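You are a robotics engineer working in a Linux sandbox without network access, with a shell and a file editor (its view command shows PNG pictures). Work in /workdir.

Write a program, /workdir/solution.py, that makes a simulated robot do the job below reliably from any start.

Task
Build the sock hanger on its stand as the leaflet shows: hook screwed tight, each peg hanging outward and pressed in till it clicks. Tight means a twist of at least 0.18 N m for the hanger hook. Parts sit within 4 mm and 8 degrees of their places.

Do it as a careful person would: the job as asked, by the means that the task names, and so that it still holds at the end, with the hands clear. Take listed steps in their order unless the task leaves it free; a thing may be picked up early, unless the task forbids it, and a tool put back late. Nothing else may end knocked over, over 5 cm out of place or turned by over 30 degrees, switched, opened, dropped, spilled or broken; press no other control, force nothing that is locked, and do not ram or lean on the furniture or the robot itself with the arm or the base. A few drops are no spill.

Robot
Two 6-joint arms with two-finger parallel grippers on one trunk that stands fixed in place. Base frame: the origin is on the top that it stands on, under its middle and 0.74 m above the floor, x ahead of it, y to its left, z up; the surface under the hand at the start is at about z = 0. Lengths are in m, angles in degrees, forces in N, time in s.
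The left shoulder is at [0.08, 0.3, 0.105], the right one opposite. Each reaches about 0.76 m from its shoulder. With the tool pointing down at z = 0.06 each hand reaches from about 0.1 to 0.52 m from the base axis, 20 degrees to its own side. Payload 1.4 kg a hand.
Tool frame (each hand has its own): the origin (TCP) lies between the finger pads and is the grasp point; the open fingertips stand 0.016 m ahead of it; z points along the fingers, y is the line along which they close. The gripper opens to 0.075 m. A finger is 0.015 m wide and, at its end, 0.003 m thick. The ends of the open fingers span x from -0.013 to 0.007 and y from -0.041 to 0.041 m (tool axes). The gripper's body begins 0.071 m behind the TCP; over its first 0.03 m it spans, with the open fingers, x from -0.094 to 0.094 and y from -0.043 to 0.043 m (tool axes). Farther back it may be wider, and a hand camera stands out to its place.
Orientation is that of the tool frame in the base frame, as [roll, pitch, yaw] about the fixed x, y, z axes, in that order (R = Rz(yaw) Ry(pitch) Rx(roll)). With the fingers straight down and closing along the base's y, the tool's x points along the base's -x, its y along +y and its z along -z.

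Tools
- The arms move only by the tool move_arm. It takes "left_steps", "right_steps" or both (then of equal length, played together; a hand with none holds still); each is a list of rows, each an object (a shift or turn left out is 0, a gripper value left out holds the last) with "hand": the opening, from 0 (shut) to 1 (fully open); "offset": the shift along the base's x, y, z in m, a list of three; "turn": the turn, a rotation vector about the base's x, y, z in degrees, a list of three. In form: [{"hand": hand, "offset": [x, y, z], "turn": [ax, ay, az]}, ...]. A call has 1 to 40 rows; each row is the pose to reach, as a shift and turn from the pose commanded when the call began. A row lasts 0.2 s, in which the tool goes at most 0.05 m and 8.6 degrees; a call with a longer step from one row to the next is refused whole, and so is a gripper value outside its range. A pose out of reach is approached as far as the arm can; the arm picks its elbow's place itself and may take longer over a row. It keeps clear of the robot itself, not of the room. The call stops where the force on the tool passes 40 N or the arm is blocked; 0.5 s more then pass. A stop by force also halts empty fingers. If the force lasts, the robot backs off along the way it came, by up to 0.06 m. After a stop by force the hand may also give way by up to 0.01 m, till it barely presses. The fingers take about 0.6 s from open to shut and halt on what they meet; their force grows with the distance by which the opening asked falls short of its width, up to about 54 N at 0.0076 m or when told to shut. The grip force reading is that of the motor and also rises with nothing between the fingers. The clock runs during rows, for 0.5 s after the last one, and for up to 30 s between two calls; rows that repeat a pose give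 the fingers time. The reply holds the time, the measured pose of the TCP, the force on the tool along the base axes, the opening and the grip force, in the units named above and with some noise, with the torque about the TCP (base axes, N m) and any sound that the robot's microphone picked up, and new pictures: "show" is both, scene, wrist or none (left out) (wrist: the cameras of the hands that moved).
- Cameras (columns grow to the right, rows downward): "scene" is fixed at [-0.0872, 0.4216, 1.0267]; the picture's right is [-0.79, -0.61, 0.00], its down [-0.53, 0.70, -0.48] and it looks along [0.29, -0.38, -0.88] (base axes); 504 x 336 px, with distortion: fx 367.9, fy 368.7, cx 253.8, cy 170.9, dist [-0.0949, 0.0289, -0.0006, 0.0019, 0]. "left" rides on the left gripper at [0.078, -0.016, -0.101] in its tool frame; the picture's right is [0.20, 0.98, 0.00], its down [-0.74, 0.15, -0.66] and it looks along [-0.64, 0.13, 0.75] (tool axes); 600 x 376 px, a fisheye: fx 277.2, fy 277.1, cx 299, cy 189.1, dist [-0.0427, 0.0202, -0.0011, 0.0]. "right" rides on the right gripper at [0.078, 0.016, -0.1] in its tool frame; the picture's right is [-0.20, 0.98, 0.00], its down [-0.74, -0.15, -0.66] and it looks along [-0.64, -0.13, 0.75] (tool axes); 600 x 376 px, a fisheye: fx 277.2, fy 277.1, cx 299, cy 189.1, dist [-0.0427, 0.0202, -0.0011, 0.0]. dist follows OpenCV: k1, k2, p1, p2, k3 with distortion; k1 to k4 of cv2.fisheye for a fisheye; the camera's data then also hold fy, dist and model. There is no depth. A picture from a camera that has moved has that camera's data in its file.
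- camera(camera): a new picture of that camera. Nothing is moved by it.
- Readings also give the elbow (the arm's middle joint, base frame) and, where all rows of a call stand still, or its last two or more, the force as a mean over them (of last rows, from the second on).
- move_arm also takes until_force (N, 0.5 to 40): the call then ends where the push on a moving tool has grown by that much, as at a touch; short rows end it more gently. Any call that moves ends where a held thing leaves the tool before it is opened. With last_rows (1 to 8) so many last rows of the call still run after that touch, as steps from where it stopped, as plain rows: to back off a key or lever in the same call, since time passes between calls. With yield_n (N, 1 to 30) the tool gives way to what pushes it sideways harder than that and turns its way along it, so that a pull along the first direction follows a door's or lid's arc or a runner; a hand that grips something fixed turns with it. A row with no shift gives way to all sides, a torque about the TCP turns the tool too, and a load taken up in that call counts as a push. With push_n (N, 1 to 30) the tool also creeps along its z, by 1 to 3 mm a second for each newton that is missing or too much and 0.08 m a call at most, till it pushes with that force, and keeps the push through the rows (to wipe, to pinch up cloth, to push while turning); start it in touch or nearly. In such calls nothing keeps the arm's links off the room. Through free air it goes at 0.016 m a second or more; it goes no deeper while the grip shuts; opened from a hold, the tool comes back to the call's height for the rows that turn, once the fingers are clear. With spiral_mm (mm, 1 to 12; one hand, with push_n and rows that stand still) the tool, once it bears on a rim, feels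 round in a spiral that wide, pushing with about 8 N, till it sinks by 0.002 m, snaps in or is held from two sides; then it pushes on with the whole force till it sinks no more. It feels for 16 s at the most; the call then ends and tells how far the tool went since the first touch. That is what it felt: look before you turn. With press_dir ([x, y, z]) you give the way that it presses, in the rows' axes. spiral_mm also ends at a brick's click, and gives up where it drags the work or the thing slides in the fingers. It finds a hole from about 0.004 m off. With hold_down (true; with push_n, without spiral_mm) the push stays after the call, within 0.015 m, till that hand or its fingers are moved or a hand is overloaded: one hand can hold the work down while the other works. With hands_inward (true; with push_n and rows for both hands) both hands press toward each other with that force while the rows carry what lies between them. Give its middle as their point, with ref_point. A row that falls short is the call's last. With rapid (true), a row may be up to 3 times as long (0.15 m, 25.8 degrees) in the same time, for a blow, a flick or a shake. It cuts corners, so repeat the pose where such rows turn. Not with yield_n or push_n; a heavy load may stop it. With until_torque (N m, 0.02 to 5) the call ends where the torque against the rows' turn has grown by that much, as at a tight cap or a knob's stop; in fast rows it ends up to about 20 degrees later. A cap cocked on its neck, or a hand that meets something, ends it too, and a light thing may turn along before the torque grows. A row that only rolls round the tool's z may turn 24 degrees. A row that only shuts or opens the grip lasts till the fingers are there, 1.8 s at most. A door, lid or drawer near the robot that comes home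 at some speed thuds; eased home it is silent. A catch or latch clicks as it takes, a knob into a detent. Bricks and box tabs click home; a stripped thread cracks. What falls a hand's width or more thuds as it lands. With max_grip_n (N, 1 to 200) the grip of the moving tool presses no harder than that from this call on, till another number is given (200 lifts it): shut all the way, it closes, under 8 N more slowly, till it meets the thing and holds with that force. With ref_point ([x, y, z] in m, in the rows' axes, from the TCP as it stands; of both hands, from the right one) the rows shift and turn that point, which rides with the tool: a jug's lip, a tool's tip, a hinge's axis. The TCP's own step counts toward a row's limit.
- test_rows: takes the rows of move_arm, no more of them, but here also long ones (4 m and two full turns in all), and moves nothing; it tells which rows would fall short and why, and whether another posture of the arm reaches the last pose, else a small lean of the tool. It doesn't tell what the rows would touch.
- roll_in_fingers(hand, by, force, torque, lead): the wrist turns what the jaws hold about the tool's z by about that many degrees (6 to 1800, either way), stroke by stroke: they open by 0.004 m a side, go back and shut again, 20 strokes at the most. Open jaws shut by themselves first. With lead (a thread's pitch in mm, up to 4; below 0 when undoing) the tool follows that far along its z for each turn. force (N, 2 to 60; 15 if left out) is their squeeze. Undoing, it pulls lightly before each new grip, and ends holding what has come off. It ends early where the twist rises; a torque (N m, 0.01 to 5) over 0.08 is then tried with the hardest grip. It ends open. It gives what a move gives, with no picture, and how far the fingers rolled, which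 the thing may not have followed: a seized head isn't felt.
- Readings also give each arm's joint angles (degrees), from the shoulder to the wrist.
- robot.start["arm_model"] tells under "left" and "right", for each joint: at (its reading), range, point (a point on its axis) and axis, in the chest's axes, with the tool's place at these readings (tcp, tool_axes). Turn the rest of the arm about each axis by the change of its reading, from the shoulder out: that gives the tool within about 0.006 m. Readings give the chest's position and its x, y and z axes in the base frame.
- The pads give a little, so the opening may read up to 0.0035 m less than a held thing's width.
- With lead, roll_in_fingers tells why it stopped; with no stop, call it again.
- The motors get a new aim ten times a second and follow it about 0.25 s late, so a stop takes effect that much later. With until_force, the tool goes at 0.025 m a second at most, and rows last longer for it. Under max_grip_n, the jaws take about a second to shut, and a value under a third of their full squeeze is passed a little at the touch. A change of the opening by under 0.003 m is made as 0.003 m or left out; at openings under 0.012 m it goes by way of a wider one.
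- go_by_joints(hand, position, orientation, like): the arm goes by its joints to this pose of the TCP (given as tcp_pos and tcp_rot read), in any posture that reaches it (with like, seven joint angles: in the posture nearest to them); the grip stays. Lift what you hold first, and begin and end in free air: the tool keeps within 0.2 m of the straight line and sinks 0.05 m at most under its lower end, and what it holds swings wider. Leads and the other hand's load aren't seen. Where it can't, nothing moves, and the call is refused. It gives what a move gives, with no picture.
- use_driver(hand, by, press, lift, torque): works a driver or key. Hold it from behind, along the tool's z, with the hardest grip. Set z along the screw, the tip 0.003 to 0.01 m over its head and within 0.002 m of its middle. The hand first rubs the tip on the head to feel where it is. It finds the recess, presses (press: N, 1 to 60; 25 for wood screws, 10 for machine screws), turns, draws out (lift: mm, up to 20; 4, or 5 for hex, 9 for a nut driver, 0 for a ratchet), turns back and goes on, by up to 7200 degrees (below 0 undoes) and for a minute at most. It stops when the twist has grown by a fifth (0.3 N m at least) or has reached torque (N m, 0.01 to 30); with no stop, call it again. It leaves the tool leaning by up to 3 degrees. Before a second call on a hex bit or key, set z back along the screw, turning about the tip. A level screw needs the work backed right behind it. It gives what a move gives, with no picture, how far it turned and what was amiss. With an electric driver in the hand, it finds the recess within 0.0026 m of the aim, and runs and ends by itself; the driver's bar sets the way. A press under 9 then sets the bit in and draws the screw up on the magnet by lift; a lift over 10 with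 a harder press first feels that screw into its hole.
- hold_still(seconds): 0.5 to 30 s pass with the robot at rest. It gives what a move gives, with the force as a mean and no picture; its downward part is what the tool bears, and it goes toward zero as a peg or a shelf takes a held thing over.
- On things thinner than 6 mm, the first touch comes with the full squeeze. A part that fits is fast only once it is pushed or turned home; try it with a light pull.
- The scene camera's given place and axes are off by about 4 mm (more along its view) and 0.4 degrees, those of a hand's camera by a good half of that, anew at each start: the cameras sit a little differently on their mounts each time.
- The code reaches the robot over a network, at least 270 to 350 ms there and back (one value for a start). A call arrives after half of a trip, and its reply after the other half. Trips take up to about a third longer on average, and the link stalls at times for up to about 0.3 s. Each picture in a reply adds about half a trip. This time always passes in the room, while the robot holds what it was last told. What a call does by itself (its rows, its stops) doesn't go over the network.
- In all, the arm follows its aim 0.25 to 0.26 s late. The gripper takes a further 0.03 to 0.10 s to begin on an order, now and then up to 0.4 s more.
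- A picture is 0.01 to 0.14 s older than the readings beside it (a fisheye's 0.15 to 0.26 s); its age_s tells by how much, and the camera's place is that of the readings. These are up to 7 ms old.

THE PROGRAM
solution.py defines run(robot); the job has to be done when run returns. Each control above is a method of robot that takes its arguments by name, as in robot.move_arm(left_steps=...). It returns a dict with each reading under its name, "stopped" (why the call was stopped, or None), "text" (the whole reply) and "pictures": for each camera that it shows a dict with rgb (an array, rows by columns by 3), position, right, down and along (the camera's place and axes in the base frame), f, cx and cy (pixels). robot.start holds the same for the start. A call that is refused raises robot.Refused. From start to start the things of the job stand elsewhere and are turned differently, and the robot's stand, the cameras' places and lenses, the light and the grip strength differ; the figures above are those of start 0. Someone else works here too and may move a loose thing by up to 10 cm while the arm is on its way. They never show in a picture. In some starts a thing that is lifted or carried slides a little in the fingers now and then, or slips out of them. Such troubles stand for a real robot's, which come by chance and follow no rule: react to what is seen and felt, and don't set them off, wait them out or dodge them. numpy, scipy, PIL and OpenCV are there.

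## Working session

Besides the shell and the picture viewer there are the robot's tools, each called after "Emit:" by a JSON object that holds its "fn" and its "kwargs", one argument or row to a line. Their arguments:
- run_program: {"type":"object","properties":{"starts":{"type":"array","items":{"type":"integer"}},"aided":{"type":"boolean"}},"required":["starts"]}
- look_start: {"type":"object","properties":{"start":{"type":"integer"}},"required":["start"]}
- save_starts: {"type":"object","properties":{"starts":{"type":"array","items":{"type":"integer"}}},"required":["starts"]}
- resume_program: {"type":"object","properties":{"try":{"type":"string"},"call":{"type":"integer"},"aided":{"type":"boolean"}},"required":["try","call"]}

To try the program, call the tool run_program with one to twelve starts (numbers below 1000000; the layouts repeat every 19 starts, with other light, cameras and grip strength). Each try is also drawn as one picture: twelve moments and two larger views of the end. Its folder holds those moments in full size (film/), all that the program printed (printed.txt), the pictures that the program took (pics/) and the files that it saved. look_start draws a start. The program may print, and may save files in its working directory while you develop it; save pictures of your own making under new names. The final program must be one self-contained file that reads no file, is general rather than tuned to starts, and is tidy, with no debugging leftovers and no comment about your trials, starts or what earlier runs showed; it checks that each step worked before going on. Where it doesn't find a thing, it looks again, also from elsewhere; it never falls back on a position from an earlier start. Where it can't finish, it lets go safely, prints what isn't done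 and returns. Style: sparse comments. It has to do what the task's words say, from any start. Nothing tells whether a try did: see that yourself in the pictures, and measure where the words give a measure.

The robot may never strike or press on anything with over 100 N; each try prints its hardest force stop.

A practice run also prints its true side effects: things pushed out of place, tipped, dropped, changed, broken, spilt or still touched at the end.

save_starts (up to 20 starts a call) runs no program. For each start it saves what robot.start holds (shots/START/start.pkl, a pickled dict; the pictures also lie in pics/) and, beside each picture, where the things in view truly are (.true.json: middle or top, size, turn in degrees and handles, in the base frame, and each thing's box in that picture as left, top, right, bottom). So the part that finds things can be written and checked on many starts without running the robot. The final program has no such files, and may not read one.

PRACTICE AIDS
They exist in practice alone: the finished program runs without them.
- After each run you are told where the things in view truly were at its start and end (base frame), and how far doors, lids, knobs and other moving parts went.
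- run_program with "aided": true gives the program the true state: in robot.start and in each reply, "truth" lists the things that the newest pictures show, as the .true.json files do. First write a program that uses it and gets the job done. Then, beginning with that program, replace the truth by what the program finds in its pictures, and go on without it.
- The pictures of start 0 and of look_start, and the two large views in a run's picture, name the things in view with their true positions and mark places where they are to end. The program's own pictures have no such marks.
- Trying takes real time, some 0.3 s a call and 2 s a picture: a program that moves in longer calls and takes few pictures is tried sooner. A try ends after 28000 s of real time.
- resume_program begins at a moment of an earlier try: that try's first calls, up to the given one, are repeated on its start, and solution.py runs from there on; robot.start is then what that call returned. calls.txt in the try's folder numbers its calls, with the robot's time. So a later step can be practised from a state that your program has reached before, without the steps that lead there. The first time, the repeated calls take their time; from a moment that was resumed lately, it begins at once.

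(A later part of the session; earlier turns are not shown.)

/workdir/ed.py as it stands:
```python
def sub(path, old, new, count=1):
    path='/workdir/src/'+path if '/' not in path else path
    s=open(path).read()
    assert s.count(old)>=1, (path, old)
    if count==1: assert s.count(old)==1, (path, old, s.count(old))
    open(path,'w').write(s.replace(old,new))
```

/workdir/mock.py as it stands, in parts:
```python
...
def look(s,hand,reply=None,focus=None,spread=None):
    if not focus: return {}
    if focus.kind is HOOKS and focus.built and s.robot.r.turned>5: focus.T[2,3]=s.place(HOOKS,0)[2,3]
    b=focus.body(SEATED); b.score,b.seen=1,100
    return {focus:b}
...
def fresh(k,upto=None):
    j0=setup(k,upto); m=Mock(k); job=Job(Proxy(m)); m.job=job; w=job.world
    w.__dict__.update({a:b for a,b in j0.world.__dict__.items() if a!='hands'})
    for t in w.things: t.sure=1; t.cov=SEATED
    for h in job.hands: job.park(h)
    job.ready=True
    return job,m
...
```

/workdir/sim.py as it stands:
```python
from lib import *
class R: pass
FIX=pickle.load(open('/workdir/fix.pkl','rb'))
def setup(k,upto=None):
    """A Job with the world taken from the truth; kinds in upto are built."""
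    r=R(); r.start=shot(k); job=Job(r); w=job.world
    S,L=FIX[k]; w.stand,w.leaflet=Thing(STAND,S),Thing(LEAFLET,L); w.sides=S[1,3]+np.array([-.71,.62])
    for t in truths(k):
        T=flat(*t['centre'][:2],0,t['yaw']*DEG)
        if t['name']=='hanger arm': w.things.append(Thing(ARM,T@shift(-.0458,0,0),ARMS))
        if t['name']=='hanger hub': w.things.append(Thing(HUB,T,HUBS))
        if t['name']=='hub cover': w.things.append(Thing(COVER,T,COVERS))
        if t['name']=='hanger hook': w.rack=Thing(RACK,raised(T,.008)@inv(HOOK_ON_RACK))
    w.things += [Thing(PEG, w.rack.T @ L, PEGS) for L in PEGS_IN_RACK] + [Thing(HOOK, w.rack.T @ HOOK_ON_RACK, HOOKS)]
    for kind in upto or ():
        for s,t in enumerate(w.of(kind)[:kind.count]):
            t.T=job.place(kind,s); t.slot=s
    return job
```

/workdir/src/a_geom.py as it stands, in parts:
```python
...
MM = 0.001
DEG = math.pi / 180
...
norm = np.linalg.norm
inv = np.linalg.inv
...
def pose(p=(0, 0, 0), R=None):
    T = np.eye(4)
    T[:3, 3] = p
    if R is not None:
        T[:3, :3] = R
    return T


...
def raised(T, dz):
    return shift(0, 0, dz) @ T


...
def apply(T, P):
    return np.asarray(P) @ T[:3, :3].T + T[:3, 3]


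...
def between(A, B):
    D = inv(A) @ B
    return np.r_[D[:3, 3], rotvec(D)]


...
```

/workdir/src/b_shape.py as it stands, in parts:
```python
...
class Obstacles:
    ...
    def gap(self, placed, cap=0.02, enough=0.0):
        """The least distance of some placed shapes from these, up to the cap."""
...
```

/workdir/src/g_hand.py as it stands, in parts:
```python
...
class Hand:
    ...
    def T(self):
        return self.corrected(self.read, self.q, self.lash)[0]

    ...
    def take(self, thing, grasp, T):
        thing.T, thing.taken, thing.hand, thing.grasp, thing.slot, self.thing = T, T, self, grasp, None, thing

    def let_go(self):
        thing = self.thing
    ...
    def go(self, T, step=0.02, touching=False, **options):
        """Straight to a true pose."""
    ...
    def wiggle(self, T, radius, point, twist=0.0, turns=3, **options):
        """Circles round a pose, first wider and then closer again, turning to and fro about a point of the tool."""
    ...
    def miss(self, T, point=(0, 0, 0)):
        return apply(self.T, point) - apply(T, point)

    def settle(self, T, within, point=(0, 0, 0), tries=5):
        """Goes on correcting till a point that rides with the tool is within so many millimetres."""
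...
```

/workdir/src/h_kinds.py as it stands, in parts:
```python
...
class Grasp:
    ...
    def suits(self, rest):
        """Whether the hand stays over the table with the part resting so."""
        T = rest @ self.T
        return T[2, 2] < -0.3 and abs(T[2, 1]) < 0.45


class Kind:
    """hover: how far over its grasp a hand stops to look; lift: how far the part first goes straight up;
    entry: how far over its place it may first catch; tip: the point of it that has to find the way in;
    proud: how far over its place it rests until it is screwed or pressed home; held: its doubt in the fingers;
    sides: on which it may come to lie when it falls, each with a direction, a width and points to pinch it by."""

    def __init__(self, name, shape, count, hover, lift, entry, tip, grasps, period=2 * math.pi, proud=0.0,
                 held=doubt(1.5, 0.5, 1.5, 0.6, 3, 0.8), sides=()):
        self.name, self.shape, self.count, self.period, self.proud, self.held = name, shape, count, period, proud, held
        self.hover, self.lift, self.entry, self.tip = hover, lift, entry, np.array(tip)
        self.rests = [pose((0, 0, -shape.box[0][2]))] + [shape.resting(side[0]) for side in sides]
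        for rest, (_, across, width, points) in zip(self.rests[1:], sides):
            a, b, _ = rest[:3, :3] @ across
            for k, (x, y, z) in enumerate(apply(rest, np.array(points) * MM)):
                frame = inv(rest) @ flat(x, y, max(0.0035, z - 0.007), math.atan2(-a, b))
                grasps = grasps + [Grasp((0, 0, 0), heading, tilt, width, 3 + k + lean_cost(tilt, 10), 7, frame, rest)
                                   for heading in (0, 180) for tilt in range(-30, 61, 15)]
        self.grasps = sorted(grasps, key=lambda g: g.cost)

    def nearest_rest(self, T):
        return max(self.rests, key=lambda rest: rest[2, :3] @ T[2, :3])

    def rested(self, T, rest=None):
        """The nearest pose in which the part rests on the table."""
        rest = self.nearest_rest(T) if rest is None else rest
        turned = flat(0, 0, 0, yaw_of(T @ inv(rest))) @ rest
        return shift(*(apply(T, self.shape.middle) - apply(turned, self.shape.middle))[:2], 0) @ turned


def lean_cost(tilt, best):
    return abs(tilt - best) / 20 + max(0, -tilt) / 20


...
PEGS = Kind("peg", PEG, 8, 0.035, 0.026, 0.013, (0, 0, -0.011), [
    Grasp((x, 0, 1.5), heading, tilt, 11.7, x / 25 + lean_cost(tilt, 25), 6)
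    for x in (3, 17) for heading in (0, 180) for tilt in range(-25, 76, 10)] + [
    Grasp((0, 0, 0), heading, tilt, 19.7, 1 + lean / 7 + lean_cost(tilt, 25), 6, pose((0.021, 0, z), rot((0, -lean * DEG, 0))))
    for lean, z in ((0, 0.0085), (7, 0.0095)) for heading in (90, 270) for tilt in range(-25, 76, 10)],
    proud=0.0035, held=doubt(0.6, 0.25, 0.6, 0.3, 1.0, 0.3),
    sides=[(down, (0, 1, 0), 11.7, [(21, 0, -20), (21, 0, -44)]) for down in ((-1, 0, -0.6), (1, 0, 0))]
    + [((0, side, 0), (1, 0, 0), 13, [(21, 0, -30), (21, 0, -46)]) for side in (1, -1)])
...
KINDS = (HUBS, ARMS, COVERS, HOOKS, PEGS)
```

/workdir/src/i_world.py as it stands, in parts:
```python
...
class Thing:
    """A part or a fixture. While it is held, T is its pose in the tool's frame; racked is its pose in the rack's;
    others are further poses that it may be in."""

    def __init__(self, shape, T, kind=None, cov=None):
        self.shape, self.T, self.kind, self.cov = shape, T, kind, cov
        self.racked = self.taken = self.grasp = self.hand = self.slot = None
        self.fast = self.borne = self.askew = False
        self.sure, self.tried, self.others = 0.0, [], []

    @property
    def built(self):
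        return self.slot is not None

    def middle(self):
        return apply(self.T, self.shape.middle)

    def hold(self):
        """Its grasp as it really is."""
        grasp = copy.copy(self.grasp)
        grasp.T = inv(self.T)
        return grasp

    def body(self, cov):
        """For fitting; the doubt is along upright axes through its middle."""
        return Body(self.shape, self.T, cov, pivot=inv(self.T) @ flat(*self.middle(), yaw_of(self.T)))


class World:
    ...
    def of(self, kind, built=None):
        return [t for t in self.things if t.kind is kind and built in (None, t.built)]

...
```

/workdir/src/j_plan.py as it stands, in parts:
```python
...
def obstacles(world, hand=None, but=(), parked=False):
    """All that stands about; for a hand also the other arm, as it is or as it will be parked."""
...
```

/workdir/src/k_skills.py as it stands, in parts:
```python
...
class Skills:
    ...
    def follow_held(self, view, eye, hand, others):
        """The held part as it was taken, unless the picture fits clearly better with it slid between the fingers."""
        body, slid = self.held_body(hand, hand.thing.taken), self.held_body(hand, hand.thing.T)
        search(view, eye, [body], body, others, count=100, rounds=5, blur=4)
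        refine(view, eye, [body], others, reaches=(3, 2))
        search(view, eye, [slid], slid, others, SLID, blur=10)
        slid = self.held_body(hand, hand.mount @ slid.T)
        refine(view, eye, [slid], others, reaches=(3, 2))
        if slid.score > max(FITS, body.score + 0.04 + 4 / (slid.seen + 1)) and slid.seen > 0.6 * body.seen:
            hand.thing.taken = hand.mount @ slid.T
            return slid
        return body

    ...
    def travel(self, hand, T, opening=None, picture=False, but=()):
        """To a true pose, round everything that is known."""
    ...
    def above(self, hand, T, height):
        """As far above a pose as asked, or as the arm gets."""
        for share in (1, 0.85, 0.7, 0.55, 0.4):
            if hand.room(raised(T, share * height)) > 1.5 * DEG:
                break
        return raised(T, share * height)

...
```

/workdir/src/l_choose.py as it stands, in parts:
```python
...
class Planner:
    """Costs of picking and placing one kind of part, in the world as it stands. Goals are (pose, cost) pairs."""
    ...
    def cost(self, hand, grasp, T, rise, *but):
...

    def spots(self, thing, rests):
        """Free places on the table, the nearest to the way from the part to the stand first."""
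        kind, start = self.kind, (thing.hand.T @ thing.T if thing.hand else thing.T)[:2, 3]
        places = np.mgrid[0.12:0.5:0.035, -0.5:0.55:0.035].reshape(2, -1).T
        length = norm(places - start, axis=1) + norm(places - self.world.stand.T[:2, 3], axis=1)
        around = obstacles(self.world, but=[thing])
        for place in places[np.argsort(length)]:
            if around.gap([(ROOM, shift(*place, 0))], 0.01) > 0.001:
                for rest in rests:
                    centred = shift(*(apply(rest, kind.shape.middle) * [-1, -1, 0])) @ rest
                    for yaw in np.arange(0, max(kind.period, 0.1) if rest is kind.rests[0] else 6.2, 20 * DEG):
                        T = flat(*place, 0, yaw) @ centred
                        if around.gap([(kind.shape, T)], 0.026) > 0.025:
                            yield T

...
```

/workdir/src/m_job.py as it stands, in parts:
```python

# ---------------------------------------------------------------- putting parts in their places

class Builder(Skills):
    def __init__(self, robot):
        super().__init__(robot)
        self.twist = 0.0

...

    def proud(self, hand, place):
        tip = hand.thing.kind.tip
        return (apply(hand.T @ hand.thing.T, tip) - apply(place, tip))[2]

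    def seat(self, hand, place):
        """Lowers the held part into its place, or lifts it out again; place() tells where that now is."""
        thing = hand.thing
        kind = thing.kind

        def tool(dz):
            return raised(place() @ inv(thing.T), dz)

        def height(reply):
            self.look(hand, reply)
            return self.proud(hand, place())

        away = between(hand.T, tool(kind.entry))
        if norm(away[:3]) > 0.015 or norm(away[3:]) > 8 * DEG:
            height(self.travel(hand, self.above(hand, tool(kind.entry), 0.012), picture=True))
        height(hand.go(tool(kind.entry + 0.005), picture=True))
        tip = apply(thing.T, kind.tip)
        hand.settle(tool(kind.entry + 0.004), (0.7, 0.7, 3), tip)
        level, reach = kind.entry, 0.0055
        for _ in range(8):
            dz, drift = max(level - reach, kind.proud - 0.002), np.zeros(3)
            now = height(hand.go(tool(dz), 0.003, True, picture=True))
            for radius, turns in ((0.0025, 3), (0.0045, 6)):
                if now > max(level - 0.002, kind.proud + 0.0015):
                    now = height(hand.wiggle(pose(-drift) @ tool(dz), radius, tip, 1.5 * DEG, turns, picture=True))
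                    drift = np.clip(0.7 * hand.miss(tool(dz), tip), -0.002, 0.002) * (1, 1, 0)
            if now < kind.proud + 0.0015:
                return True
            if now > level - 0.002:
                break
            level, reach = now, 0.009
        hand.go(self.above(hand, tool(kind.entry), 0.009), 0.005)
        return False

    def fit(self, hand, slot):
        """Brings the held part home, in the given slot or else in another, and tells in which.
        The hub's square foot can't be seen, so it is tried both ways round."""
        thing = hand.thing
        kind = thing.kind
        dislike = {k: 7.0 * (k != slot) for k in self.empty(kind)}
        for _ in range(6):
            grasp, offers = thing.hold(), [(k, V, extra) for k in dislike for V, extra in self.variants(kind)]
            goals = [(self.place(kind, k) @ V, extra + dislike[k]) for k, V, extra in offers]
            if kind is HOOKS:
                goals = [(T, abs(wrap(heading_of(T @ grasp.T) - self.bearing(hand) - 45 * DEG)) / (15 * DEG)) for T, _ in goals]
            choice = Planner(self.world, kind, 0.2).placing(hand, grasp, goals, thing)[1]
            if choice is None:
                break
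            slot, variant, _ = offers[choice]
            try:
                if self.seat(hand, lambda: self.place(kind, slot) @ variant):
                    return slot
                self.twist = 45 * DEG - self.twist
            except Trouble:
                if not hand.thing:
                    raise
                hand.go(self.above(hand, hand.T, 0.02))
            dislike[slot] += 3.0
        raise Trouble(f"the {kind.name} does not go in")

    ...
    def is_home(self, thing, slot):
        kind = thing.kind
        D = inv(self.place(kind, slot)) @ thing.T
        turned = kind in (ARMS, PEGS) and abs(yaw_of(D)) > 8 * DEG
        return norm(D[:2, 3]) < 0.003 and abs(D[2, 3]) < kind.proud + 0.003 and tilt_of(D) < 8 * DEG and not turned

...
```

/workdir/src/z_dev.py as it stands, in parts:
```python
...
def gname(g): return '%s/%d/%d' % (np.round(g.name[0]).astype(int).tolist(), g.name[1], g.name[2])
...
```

```bash
cd /workdir; cp -r src old/src9; cat > _e.py <<'EOF'
from ed import sub
s=open('/workdir/src/m_job.py').read()
a=s.index('    def proud(self'); b=s.index('    def fit(self')
s=s[:a]+'''    def proud(self, hand, place):
        tip = hand.thing.kind.tip
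        return (apply(hand.T @ hand.thing.felt(), tip) - apply(place, tip))[2]

    def sight(self, hand):
        """The line from the camera to the held part's tip, and the way down, in the tool's axes."""
        ray = apply(hand.thing.T, hand.thing.kind.tip) - hand.mount[:3, 3]
        return ray / norm(ray), -hand.T[2, :3]

    def feel(self, hand, height):
        """A picture tells least about how far off a peg is; the height at which its pin meets the arm tells more."""
        ray, down = self.sight(hand)
        early = height - PIN
        if not 0.0006 < abs(early) < 0.004:
            return False
        along = early * (ray @ down) / ((ray @ down) ** 2 + 0.04)
        hand.thing.offset += along * ray + (early - along * (ray @ down)) * down
        return True

    def lower(self, hand, tool, height):
        """Goes down by stages, circling where the part catches. Tells whether it got home."""
        kind, tip = hand.thing.kind, apply(hand.thing.T, hand.thing.kind.tip)
        height(hand.go(tool(kind.entry + 0.005), picture=True))
        hand.settle(tool(kind.entry + 0.004), (0.7, 0.7, 3), tip)
        level, reach = kind.entry, 0.0055
        for _ in range(8):
            dz, drift = max(level - reach, kind.proud - 0.002), np.zeros(3)
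            now = height(hand.go(tool(dz), 0.003, True, picture=True))
            if kind is PEGS and now > level - 0.002 and self.feel(hand, now):
                return False
            for radius, turns in ((0.0025, 3), (0.0045, 6)):
                if now > max(level - 0.002, kind.proud + 0.0015):
                    now = height(hand.wiggle(pose(-drift) @ tool(dz), radius, tip, 1.5 * DEG, turns, picture=True))
                    drift = np.clip(0.7 * hand.miss(tool(dz), tip), -0.002, 0.002) * (1, 1, 0)
            if now < kind.proud + 0.0015 or now > level - 0.002:
                break
            level, reach = now, 0.009
        return now < kind.proud + 0.0015

    def seat(self, hand, place):
        """Lowers the held part into its place, or lifts it out again; place() tells where that now is."""
        thing, aside = hand.thing, np.zeros(3)
        kind = thing.kind

        def tool(dz):
            return raised(place() @ inv(thing.felt()) @ pose(aside), dz)

        def height(reply):
            self.look(hand, reply)
            return self.proud(hand, place())

        away = between(hand.T, tool(kind.entry))
        if norm(away[:3]) > 0.015 or norm(away[3:]) > 8 * DEG:
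            height(self.travel(hand, self.above(hand, tool(kind.entry), 0.012), picture=True))
        ray, down = self.sight(hand)
        thing.offset, ahead = kind.beyond * ray, ray - (ray @ down) * down
        for step in (0, 0, 0, -2, 2, -4, 4) if kind is PEGS else (0,):
            aside = step * MM * ahead / norm(ahead)
            if self.lower(hand, tool, height):
                return True
            hand.go(raised(hand.T, max(0.0, kind.entry + 0.005 - self.proud(hand, place()))), 0.005, True)
        hand.go(self.above(hand, tool(kind.entry), 0.009), 0.005)
        return False

'''+s[b:]
open('/workdir/src/m_job.py','w').write(s)
sub('m_job.py','''        for _ in range(6):
            grasp, offers''','''        for _ in range(3 if kind is PEGS else 6):
            grasp, offers''')
sub('m_job.py','''            dislike[slot] += 3.0''','''            dislike[slot] += 5.0 if kind is PEGS else 3.0''')
sub('m_job.py','''norm(D[:2, 3]) < 0.003 and''','''norm(D[:2, 3]) < 0.004 and''')
sub('m_job.py','''in their places

class Builder''','''in their places

PIN = 0.0125


class Builder''')
sub('i_world.py','''others are further poses that it may be in."""''','''others are further poses that it may be in; offset is how far it is felt to be from where it is seen."""''')
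sub('i_world.py','''        self.sure, self.tried, self.others = 0.0, [], []''','''        self.sure, self.tried, self.others, self.offset = 0.0, [], [], np.zeros(3)''')
sub('i_world.py','''    def hold(self):''','''    def felt(self):
        return pose(self.offset) @ self.T

    def hold(self):''')
sub('g_hand.py','''thing.slot, self.thing = T, T, self, grasp, None, thing
''','''thing.slot, self.thing = T, T, self, grasp, None, thing
        thing.offset = np.zeros(3)
''')
sub('h_kinds.py','''held: its doubt in the fingers;
    sides''','''held: its doubt in the fingers;
    beyond: how much farther from the camera it is than it looks;
    sides''')
sub('h_kinds.py','''0.6, 3, 0.8), sides=()):''','''0.6, 3, 0.8), beyond=0.0, sides=()):''')
sub('h_kinds.py','''        self.hover, self.lift, self.entry, self.tip = hover, lift, entry, np.array(tip)''','''        self.hover, self.lift, self.entry, self.tip, self.beyond = hover, lift, entry, np.array(tip), beyond''')
sub('h_kinds.py','''0.3, 1.0, 0.3),
''','''0.3, 1.0, 0.3), beyond=0.0008,
''')
sub('h_kinds.py','''11.7, x / 25 + lean_cost(tilt, 25), 6)''','''11.7, (x - 2) / 8 + lean_cost(tilt, 25), 6)''')
sub('k_skills.py','''body.score + 0.04 + 4 / (slid.seen + 1))''','''body.score + 0.09 + 3 / (slid.seen + 1))''')
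sub('l_choose.py','''    def spots(self, thing, rests):
        """Free places on the table, the nearest to the way from the part to the stand first."""''','''    def spots(self, thing, rests):
        """Free places on the table, with room to fall over; the nearest to the way from the part to the stand first."""''')
sub('l_choose.py','''        length = norm(places - start, axis=1) + norm(places - self.world.stand.T[:2, 3], axis=1)
        around = obstacles(self.world, but=[thing])
        for place in places[np.argsort(length)]:
''','''        height = 2 * max(apply(rest, kind.shape.middle)[2] for rest in rests)
        places = places[norm(places - self.world.stand.T[:2, 3], axis=1) > 0.19 + height]
        length = norm(places - start, axis=1) + norm(places - self.world.stand.T[:2, 3], axis=1)
        around, room = obstacles(self.world, but=[thing]), max(0.025, height)
        for place in places[np.argsort(length)]:
''')
sub('l_choose.py','''around.gap([(kind.shape, T)], 0.026) > 0.025:''','''around.gap([(kind.shape, T)], room + 0.001) > room:''')
EOF
python3 _e.py; python3 build.py exp/e6.py; python3 undef.py; cat > t59.py <<'EOF'
from mock import *
# put_aside of a held peg, for several grasps
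for k in (18,9,13):
    job,m=fresh(k,KINDS[:4]); w=job.world
    for g in PEGS.grasps:
        if g.rough or g.name[2]!=25 and not (g.name[2] in (5,55) and g.name[1] in (90,180)): continue
        for hand in job.hands:
            t=w.of(PEGS)[0]; t.T=job.place(PEGS,1); 
            P=Planner(w,PEGS,0.5); t0=time.time(); res=None
            for r,rest in enumerate(PEGS.rests):
                if g.suits(rest):
                    for n,spot in enumerate(itertools.islice(P.spots(t,[rest]),2000)):
                        if P.cost(hand,g,spot,0.03)<2.5: res=(r,n); break
                if res: break
            print('RESULT',k,gname(g),hand.name,res,round(time.time()-t0,1),end='; ' if hand.name=='left' else '\n')
EOF
python3 t59.py | grep RESULT
```

```text
2601 lines
undefined set()
unknown attrs set()
unused {'CK', 'truth', 'state'}
RESULT 18 [3, 0, 2]/0/25 left (4, 2) 2.2; RESULT 18 [3, 0, 2]/0/25 right (4, 92) 1.1
RESULT 18 [3, 0, 2]/180/25 left (4, 0) 2.4; RESULT 18 [3, 0, 2]/180/25 right (4, 93) 1.1
RESULT 18 [0, 0, 0]/90/25 left (4, 0) 2.2; RESULT 18 [0, 0, 0]/90/25 right (4, 282) 1.2
RESULT 18 [0, 0, 0]/270/25 left (4, 2) 2.2; RESULT 18 [0, 0, 0]/270/25 right (4, 1028) 1.3
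RESULT 18 [3, 0, 2]/180/5 left (4, 0) 1.9; RESULT 18 [3, 0, 2]/180/5 right (4, 282) 0.9
RESULT 18 [3, 0, 2]/180/55 left (3, 2) 0.0; RESULT 18 [3, 0, 2]/180/55 right (3, 183) 0.1
RESULT 18 [17, 0, 2]/0/25 left (4, 2) 1.8; RESULT 18 [17, 0, 2]/0/25 right (4, 92) 1.0
RESULT 18 [17, 0, 2]/180/25 left (3, 2) 0.0; RESULT 18 [17, 0, 2]/180/25 right (3, 285) 0.1
RESULT 18 [0, 0, 0]/90/5 left (4, 0) 0.0; RESULT 18 [0, 0, 0]/90/5 right (4, 282) 0.1
RESULT 18 [0, 0, 0]/90/25 left (4, 0) 2.2; RESULT 18 [0, 0, 0]/90/25 right (4, 1030) 1.4
RESULT 18 [0, 0, 0]/270/25 left (4, 2) 2.2; RESULT 18 [0, 0, 0]/270/25 right (4, 1028) 1.3
RESULT 18 [0, 0, 0]/90/55 left (1, 0) 0.0; RESULT 18 [0, 0, 0]/90/55 right (1, 190) 0.1
RESULT 18 [17, 0, 2]/180/5 left (4, 0) 2.0; RESULT 18 [17, 0, 2]/180/5 right (4, 282) 1.0
RESULT 18 [0, 0, 0]/90/5 left (4, 0) 0.0; RESULT 18 [0, 0, 0]/90/5 right (4, 282) 0.1
RESULT 18 [17, 0, 2]/180/55 left (3, 2) 0.0; RESULT 18 [17, 0, 2]/180/55 right (3, 183) 0.1
RESULT 18 [0, 0, 0]/90/55 left (1, 0) 0.0; RESULT 18 [0, 0, 0]/90/55 right (1, 293) 0.2
RESULT 9 [3, 0, 2]/0/25 left (4, 0) 1.9; RESULT 9 [3, 0, 2]/0/25 right (4, 394) 1.2
RESULT 9 [3, 0, 2]/180/25 left (4, 4) 2.5; RESULT 9 [3, 0, 2]/180/25 right (4, 397) 1.3
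RESULT 9 [0, 0, 0]/90/25 left (4, 0) 1.9; RESULT 9 [0, 0, 0]/90/25 right (4, 394) 1.0
RESULT 9 [0, 0, 0]/270/25 left (4, 0) 2.4; RESULT 9 [0, 0, 0]/270/25 right (4, 396) 1.2
RESULT 9 [3, 0, 2]/180/5 left (4, 4) 2.0; RESULT 9 [3, 0, 2]/180/5 right (4, 397) 1.0
RESULT 9 [3, 0, 2]/180/55 left (3, 14) 0.0; RESULT 9 [3, 0, 2]/180/55 right (3, 312) 0.1
RESULT 9 [17, 0, 2]/0/25 left (4, 0) 1.9; RESULT 9 [17, 0, 2]/0/25 right (4, 394) 1.3
RESULT 9 [17, 0, 2]/180/25 left (3, 16) 0.0; RESULT 9 [17, 0, 2]/180/25 right (3, 419) 0.2
RESULT 9 [0, 0, 0]/90/5 left (4, 0) 0.0; RESULT 9 [0, 0, 0]/90/5 right (4, 394) 0.1
RESULT 9 [0, 0, 0]/90/25 left (4, 0) 2.2; RESULT 9 [0, 0, 0]/90/25 right (4, 394) 1.2
RESULT 9 [0, 0, 0]/270/25 left (4, 0) 2.1; RESULT 9 [0, 0, 0]/270/25 right (4, 396) 1.0
RESULT 9 [0, 0, 0]/90/55 left (1, 0) 0.0; RESULT 9 [0, 0, 0]/90/55 right (1, 393) 0.1
RESULT 9 [17, 0, 2]/180/5 left (4, 4) 2.0; RESULT 9 [17, 0, 2]/180/5 right (4, 397) 1.1
RESULT 9 [0, 0, 0]/90/5 left (4, 0) 0.0; RESULT 9 [0, 0, 0]/90/5 right (4, 394) 0.1
RESULT 9 [17, 0, 2]/180/55 left (3, 14) 0.0; RESULT 9 [17, 0, 2]/180/55 right (3, 312) 0.1
RESULT 9 [0, 0, 0]/90/55 left (1, 0) 0.0; RESULT 9 [0, 0, 0]/90/55 right (1, 393) 0.2
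RESULT 13 [3, 0, 2]/0/25 left (4, 0) 1.2; RESULT 13 [3, 0, 2]/0/25 right (4, 172) 1.9
RESULT 13 [3, 0, 2]/180/25 left (4, 6) 1.5; RESULT 13 [3, 0, 2]/180/25 right (4, 173) 2.0
RESULT 13 [0, 0, 0]/90/25 left (4, 0) 1.2; RESULT 13 [0, 0, 0]/90/25 right (4, 173) 1.7
RESULT 13 [0, 0, 0]/270/25 left (4, 2) 1.4; RESULT 13 [0, 0, 0]/270/25 right (4, 172) 1.9
RESULT 13 [3, 0, 2]/180/5 left (4, 5) 1.3; RESULT 13 [3, 0, 2]/180/5 right (4, 197) 1.8
RESULT 13 [3, 0, 2]/180/55 left (3, 14) 0.0; RESULT 13 [3, 0, 2]/180/55 right (3, 484) 0.1
RESULT 13 [17, 0, 2]/0/25 left (4, 0) 1.1; RESULT 13 [17, 0, 2]/0/25 right (4, 172) 1.8
RESULT 13 [17, 0, 2]/180/25 left (3, 15) 0.0; RESULT 13 [17, 0, 2]/180/25 right (3, 484) 0.1
RESULT 13 [0, 0, 0]/90/5 left (4, 0) 0.0; RESULT 13 [0, 0, 0]/90/5 right (4, 195) 0.1
RESULT 13 [0, 0, 0]/90/25 left (4, 0) 1.4; RESULT 13 [0, 0, 0]/90/25 right (4, 194) 1.8
RESULT 13 [0, 0, 0]/270/25 left (4, 1) 1.4; RESULT 13 [0, 0, 0]/270/25 right (4, 172) 1.7
RESULT 13 [0, 0, 0]/90/55 left (1, 1) 0.0; RESULT 13 [0, 0, 0]/90/55 right (1, 511) 0.1
RESULT 13 [17, 0, 2]/180/5 left (4, 5) 1.2; RESULT 13 [17, 0, 2]/180/5 right (4, 197) 2.2
RESULT 13 [0, 0, 0]/90/5 left (4, 0) 0.0; RESULT 13 [0, 0, 0]/90/5 right (4, 172) 0.1
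RESULT 13 [17, 0, 2]/180/55 left (3, 14) 0.0; RESULT 13 [17, 0, 2]/180/55 right (3, 484) 0.1
RESULT 13 [0, 0, 0]/90/55 left (1, 1) 0.0; RESULT 13 [0, 0, 0]/90/55 right (1, 511) 0.1
```

```bash
cd /workdir && ls && ls runs | tail -20 && wc -l src/*.py && cat build.py
```

```text
_e.py
ba.py
ba0.pkl
ba1.pkl
ba2.pkl
ba2.py
build.py
dev.py
ed.py
err0.pkl
exp
fix.pkl
geo.py
kin.py
lg.sh
lib.py
mock.py
models.py
mont.py
o1.txt
o2.txt
old
pegs.py
pegs2.py
pick.py
pics
runs
shots
sim.py
solution.py
spheres.npy
src
start0
t1.py
t10.py
t11.py
t12.py
t13.py
t14.py
t15.py
t16.py
t17.py
t18.py
t19.py
t2.py
t20.py
t21.py
t22.py
t23.py
t24.py
t25.py
t26.py
t27.py
t28.py
t29.py
t3.py
t30.py
t31.py
t32.py
t33.py
t34.py
t35.py
t36.py
t37.py
t38.py
t39.py
t4.py
t40.py
t41.py
t42.py
t43.py
t44.py
t45.py
t46.py
t47.py
t48.py
t49.py
t5.py
t50.py
t51.py
t52.py
t53.py
t54.py
t55.py
t56.py
t57.py
t58.py
t59.py
t6.py
t7.py
t8.py
t9.py
undef.py
v
zoom.py
013_start1
013_start2
014_start1
014_start2
015_start20
015_start21
016_start24
016_start32
020_start28
020_start32
021_start0
022_start0
023_start47
023_start51
024_start18
024_start47
025_start18
025_start47
026_start56
026_start66
   100 src/a_geom.py
   160 src/b_shape.py
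   176 src/c_view.py
   136 src/d_fit.py
   128 src/e_parts.py
    97 src/f_chain.py
   258 src/g_hand.py
    90 src/h_kinds.py
   246 src/i_world.py
   115 src/j_plan.py
   262 src/k_skills.py
   163 src/l_choose.py
   239 src/m_job.py
   203 src/n_fasten.py
    92 src/o_run.py
    84 src/z_dev.py
  2549 total
import sys,glob
# build.py            -> final solution.py
# build.py exp.py [ck] -> dev build with the experiment's run()
src=''.join(open(f).read() for f in sorted(glob.glob('/workdir/src/[a-y]_*.py')))
if len(sys.argv)>1:
    src+=open('/workdir/src/z_dev.py').read()+'\nCK=%r\n'%('/workdir/'+sys.argv[2] if len(sys.argv)>2 else None)+open(sys.argv[1]).read()
compile(src,'solution.py','exec')
open('/workdir/solution.py','w').write(src); print(len(src.split('\n')),'lines')
```

```bash
cd /workdir && cat src/m_job.py
```

```text
# ---------------------------------------------------------------- putting parts in their places

PIN = 0.0125


class Builder(Skills):
    def __init__(self, robot):
        super().__init__(robot)
        self.twist = 0.0

    @property
    def filled(self):
        return {(t.kind, t.slot): t for t in self.world.things if t.built}

    def place(self, kind, slot):
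        """Where a part belongs, going by the parts under it as they were last seen."""
        if kind is HUBS:
            return self.world.stand.T @ shift(0, 0, 0.070)
        hub = self.filled[HUBS, 0].T
        hub = flat(*hub[:3, 3], yaw_of(hub))
        if kind is ARMS:
            return hub @ flat(0, 0, 0.020, slot * 45 * DEG) @ shift(0.030, 0, 0)
        if kind is PEGS:
            arm = self.filled[ARMS, slot].T
            return flat(*apply(arm, (0.0905, 0, 0.0145)), yaw_of(arm))
        return hub @ shift(0, 0, 0.032 if kind is COVERS else 0.050)

    def make_room(self):
        """Slides the leaflet back, by three centimetres at most, if the far peg would hang against it."""
        leaflet, first = self.world.leaflet, self.world.leaflet.T
        for _ in range(3):
            gap = 0.0525 * LEAFLET_SLOPE - apply(inv(leaflet.T) @ self.world.stand.T, (0.1485, 0, 0))[0]
            way, ways = min(0.024 - gap, 0.032 - between(first, leaflet.T)[0]), []
            if gap > 0.017 or way < 0.005:
                return
            ahead = leaflet.T[:3, 0]
            for hand in self.hands:
                around = obstacles(self.world, hand, parked=True)
                for z, heading, tilt in itertools.product((0.11, 0.14), range(-45, 46, 15), (35, 45, 55, 65, 75)):
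                    R = aim(heading * DEG, tilt * DEG)
                    T = leaflet.T @ pose(np.array([z * LEAFLET_SLOPE - 0.010, 0, z]) - R @ TIP, R)
                    cost = strain(hand, pose(-0.012 * ahead) @ T, 0.0, around, 0.0)
                    if cost is not None and hand.room(pose(way * ahead) @ T) > 3 * DEG:
                        ways.append((cost + lean_cost(tilt, 55) + abs(heading) / 40 + 10 * z, hand, T))
            if not ways:
                return
            _, hand, T = min(ways, key=lambda w: w[0])
            self.use(hand)
            self.look(hand, self.travel(hand, pose(-0.025 * ahead) @ T, 0.0, picture=True))
            hand.go(pose(way * ahead) @ T, 0.005, True)
            leaflet.T = pose(np.clip(hand.miss(T, TIP) @ ahead, 0, way) * ahead) @ leaflet.T
            leaflet.cov = doubt(3, 3, 0.1, 0.1, 0.1, 2)
            self.look(hand, hand.go(pose(-0.025 * ahead) @ T, picture=True), leaflet, leaflet.cov)

    def variants(self, kind):
        """The ways in which a part may be offered to its place, with their costs."""
        if kind is PEGS:
            return [(np.eye(4), 0.0), (pose((-0.0004, 0, 0), rot((0, -5 * DEG, 0))), 2.0)]
        count, phase = {HUBS: (4, self.twist), COVERS: (12, 0), HOOKS: (24, 0)}.get(kind, (1, 0))
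        return [(flat(0, 0, 0, phase + k * 2 * math.pi / count), 0.0) for k in range(count)]

    def goals(self, kind, slot):
        return [(self.place(kind, slot) @ V, extra) for V, extra in self.variants(kind)]

    def empty(self, kind):
        return [slot for slot in range(kind.count) if (kind, slot) not in self.filled]

    def bearing(self, hand):
        x, y = (self.world.stand.T[:3, 3] - hand.chain.base)[:2]
        return math.atan2(y, x)

    def proud(self, hand, place):
        tip = hand.thing.kind.tip
        return (apply(hand.T @ hand.thing.felt(), tip) - apply(place, tip))[2]

    def sight(self, hand):
        """The line from the camera to the held part's tip, and the way down, in the tool's axes."""
        ray = apply(hand.thing.T, hand.thing.kind.tip) - hand.mount[:3, 3]
        return ray / norm(ray), -hand.T[2, :3]

    def feel(self, hand, height):
        """A picture tells least about how far off a peg is; the height at which its pin meets the arm tells more."""
        ray, down = self.sight(hand)
        early = height - PIN
        if not 0.0006 < abs(early) < 0.004:
            return False
        along = early * (ray @ down) / ((ray @ down) ** 2 + 0.04)
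        hand.thing.offset += along * ray + (early - along * (ray @ down)) * down
        return True

    def lower(self, hand, tool, height):
        """Goes down by stages, circling where the part catches. Tells whether it got home."""
        kind, tip = hand.thing.kind, apply(hand.thing.T, hand.thing.kind.tip)
        height(hand.go(tool(kind.entry + 0.005), picture=True))
        hand.settle(tool(kind.entry + 0.004), (0.7, 0.7, 3), tip)
        level, reach = kind.entry, 0.0055
        for _ in range(8):
            dz, drift = max(level - reach, kind.proud - 0.002), np.zeros(3)
            now = height(hand.go(tool(dz), 0.003, True, picture=True))
            if kind is PEGS and now > level - 0.002 and self.feel(hand, now):
                return False
            for radius, turns in ((0.0025, 3), (0.0045, 6)):
                if now > max(level - 0.002, kind.proud + 0.0015):
                    now = height(hand.wiggle(pose(-drift) @ tool(dz), radius, tip, 1.5 * DEG, turns, picture=True))
                    drift = np.clip(0.7 * hand.miss(tool(dz), tip), -0.002, 0.002) * (1, 1, 0)
            if now < kind.proud + 0.0015 or now > level - 0.002:
                break
            level, reach = now, 0.009
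        return now < kind.proud + 0.0015

    def seat(self, hand, place):
        """Lowers the held part into its place, or lifts it out again; place() tells where that now is."""
        thing, aside = hand.thing, np.zeros(3)
        kind = thing.kind

        def tool(dz):
            return raised(place() @ inv(thing.felt()) @ pose(aside), dz)

        def height(reply):
            self.look(hand, reply)
            return self.proud(hand, place())

        away = between(hand.T, tool(kind.entry))
        if norm(away[:3]) > 0.015 or norm(away[3:]) > 8 * DEG:
            height(self.travel(hand, self.above(hand, tool(kind.entry), 0.012), picture=True))
        ray, down = self.sight(hand)
        thing.offset, ahead = kind.beyond * ray, ray - (ray @ down) * down
        for step in (0, 0, 0, -2, 2, -4, 4) if kind is PEGS else (0,):
            aside = step * MM * ahead / norm(ahead)
            if self.lower(hand, tool, height):
                return True
            hand.go(raised(hand.T, max(0.0, kind.entry + 0.005 - self.proud(hand, place()))), 0.005, True)
        hand.go(self.above(hand, tool(kind.entry), 0.009), 0.005)
        return False

    def fit(self, hand, slot):
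        """Brings the held part home, in the given slot or else in another, and tells in which.
        The hub's square foot can't be seen, so it is tried both ways round."""
        thing = hand.thing
        kind = thing.kind
        dislike = {k: 7.0 * (k != slot) for k in self.empty(kind)}
        for _ in range(3 if kind is PEGS else 6):
            grasp, offers = thing.hold(), [(k, V, extra) for k in dislike for V, extra in self.variants(kind)]
            goals = [(self.place(kind, k) @ V, extra + dislike[k]) for k, V, extra in offers]
            if kind is HOOKS:
                goals = [(T, abs(wrap(heading_of(T @ grasp.T) - self.bearing(hand) - 45 * DEG)) / (15 * DEG)) for T, _ in goals]
            choice = Planner(self.world, kind, 0.2).placing(hand, grasp, goals, thing)[1]
            if choice is None:
                break
            slot, variant, _ = offers[choice]
            try:
                if self.seat(hand, lambda: self.place(kind, slot) @ variant):
                    return slot
                self.twist = 45 * DEG - self.twist
            except Trouble:
                if not hand.thing:
                    raise
                hand.go(self.above(hand, hand.T, 0.02))
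            dislike[slot] += 5.0 if kind is PEGS else 3.0
        raise Trouble(f"the {kind.name} does not go in")

    def start_thread(self, hand):
        """Gives the hook its first part turn, as far round as the hand gets."""
        T, centre, angle = raised(hand.T, -0.0015), self.place(HOOKS, 0)[:3, 3], 0.0
        while angle > -100 * DEG and hand.room(raised(swung(T, centre, angle - 10 * DEG), 0.012)) > 3 * DEG:
            angle -= 10 * DEG
        hand.sweep(T, centre, angle)

    def release(self, hand, others=(), spread=SEATED):
        """Lets go, rises and looks how the part has come to rest."""
        grasp = hand.thing.grasp
        hand.relax()
        thing = hand.let_go()
        if grasp.rough and abs(hand.T[2, 1]) > 0.7:  # the lower finger first has to slip out from under it
            hand.grip(grasp.width + 0.004)
            hand.go(raised(hand.T @ shift(0, 0, -0.02), -0.004), 0.004, True)
        hand.grip(grasp.open)
        reply = hand.go(self.above(hand, hand.T, 0.03), 0.01, picture=True)
        thing.askew, thing.others = True, list(others)
        self.locate(hand, thing, reply, spread)
        return thing

    def set_down(self, hand, spot):
        thing = hand.thing
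        kind = thing.kind
        self.look(hand, self.travel(hand, self.above(hand, spot @ inv(thing.T), 0.018), picture=True))
        T = spot @ inv(thing.T)
        hand.go(raised(T, 0.007))
        hand.settle(raised(T, 0.006), (3, 3, 2), tries=2)
        hand.go(raised(T, -0.004), 0.003, True)
        rests = sorted(kind.rests, key=lambda rest: -rest[2, :3] @ spot[2, :3])
        steady = rests[0][2, :3] @ spot[2, :3] > 0.99
        self.release(hand, [kind.rested(spot, rest) for rest in rests[:0 if steady else 2]], doubt(3, 3, 1.5, 1.5, 1.5, 2))
        thing.T, thing.askew = kind.rested(thing.T), False

    def put_aside(self, hand):
        thing, planner = hand.thing, Planner(self.world, hand.thing.kind, 0.5)
        hand.go(self.above(hand, hand.T, 0.02))
        grasp = thing.hold()
        for rest in filter(grasp.suits, thing.kind.rests):
            for spot in itertools.islice(planner.spots(thing, [rest]), 2000):
                if planner.cost(hand, grasp, spot, 0.03) < 2.5:
                    return self.set_down(hand, spot)
        raise Trouble(f"no room to set the {thing.kind.name} down")

    def is_home(self, thing, slot):
        kind = thing.kind
        D = inv(self.place(kind, slot)) @ thing.T
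        turned = kind in (ARMS, PEGS) and abs(yaw_of(D)) > 8 * DEG
        return norm(D[:2, 3]) < 0.004 and abs(D[2, 3]) < kind.proud + 0.003 and tilt_of(D) < 8 * DEG and not turned

    def adopt(self, kind):
        """Counts as built the parts that are seen to sit in their places. Tells whether there were any."""
        found = [(slot, t) for slot in self.empty(kind) for t in self.world.of(kind, False) if self.is_home(t, slot)]
        for slot, thing in found:
            thing.slot, thing.cov, thing.tried = slot, SEATED if thing.cov is None else thing.cov, []
        return bool(found)

    def step(self, kind):
        """Moves one part of a kind to its place, or to where it can be taken better."""
        if self.adopt(kind):
            return
        slots = [self.goals(kind, slot) for slot in range(kind.count)]
        thing, hand, grasp, slot, spot = Planner(self.world, kind).next_move(slots, self.empty(kind), self.busy)
        thing.tried.append((hand, grasp))
        self.use(hand)
        self.pick(hand, thing, grasp)
        if spot is not None:
            return self.set_down(hand, spot)
        snaps = hand.snaps
        slot = self.fit(hand, slot)
        thing.fast = kind is PEGS and hand.snaps > snaps
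        if kind is HOOKS:
            self.start_thread(hand)
        self.release(hand, [raised(self.place(kind, slot), 0.7 * kind.proud)] if kind in (ARMS, PEGS) else [])
        if not self.adopt(kind):
            raise Trouble(f"the {kind.name} does not sit right")
```

```bash
cd /workdir && (timeout 570 python3 mock.py 9 1 5 0 2 3 4 6 8 11 > o1.txt 2>&1 &) ; timeout 570 python3 mock.py 18 7 10 14 13 12 15 16 17 > o2.txt 2>&1; sleep 5; grep -hE "RESULT|Setback|RELAY|Error|OUT OF" o1.txt o2.txt | head -80
```

```text
[98] PLAN arm [223.  191.    7.2] left [0, 0, -2]/0/20 slot 1 RELAY [237.1 309.7   0. ] yaw -60.0 tilt 0.0
[123] PLAN arm [149.  318.    7.2] left [12, 0, 2]/180/-20 slot 5 RELAY [247.9 274.7   0. ] yaw -120.0 tilt 0.0
RESULT 9 [] 453 calls 828.5 s 56
RESULT 1 [] 429 calls 792.7 s 57
RESULT 5 [] 426 calls 775.4000000000001 s 53
RESULT 0 [] 424 calls 776.0 s 60
RESULT 2 [] 392 calls 709.6 s 51
RESULT 3 [] 424 calls 773.8000000000001 s 54
RESULT 4 [] 424 calls 778.8000000000001 s 52
RESULT 6 [] 438 calls 810.0 s 60
RESULT 8 [] 424 calls 774.2 s 53
[113] PLAN arm [163.  348.    7.2] left [12, 0, 2]/180/-20 slot 1 RELAY [237.1 160.3   0. ] yaw 60.0 tilt 0.0
RESULT 18 [] 445 calls 834.1 s 61
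RESULT 7 [] 440 calls 806.4000000000001 s 59
RESULT 10 [] 426 calls 781.2 s 54
RESULT 14 [] 426 calls 772.0 s 58
[1843] PLAN arm [573.  620.    7.2] left [0, 0, -2]/0/5 slot 1 RELAY [424.2 515.    0. ] yaw 0.0 tilt 0.0
RESULT 13 [] 414 calls 744.2 s 58
[2257] PLAN arm [337.  438.    7.2] left [38, 0, 2]/180/0 slot 3 RELAY [259.9 509.4   0. ] yaw -40.0 tilt 0.0
RESULT 12 [] 405 calls 731.5 s 52
RESULT 15 [] 424 calls 775.6 s 56
[3087] PLAN arm [171.  284.    7.2] left [26, 0, 2]/180/-10 slot 5 RELAY [282.9 274.7   0. ] yaw -120.0 tilt 0.0
RESULT 16 [] 435 calls 783.9000000000001 s 62
RESULT 17 [] 437 calls 798.3000000000001 s 55
```

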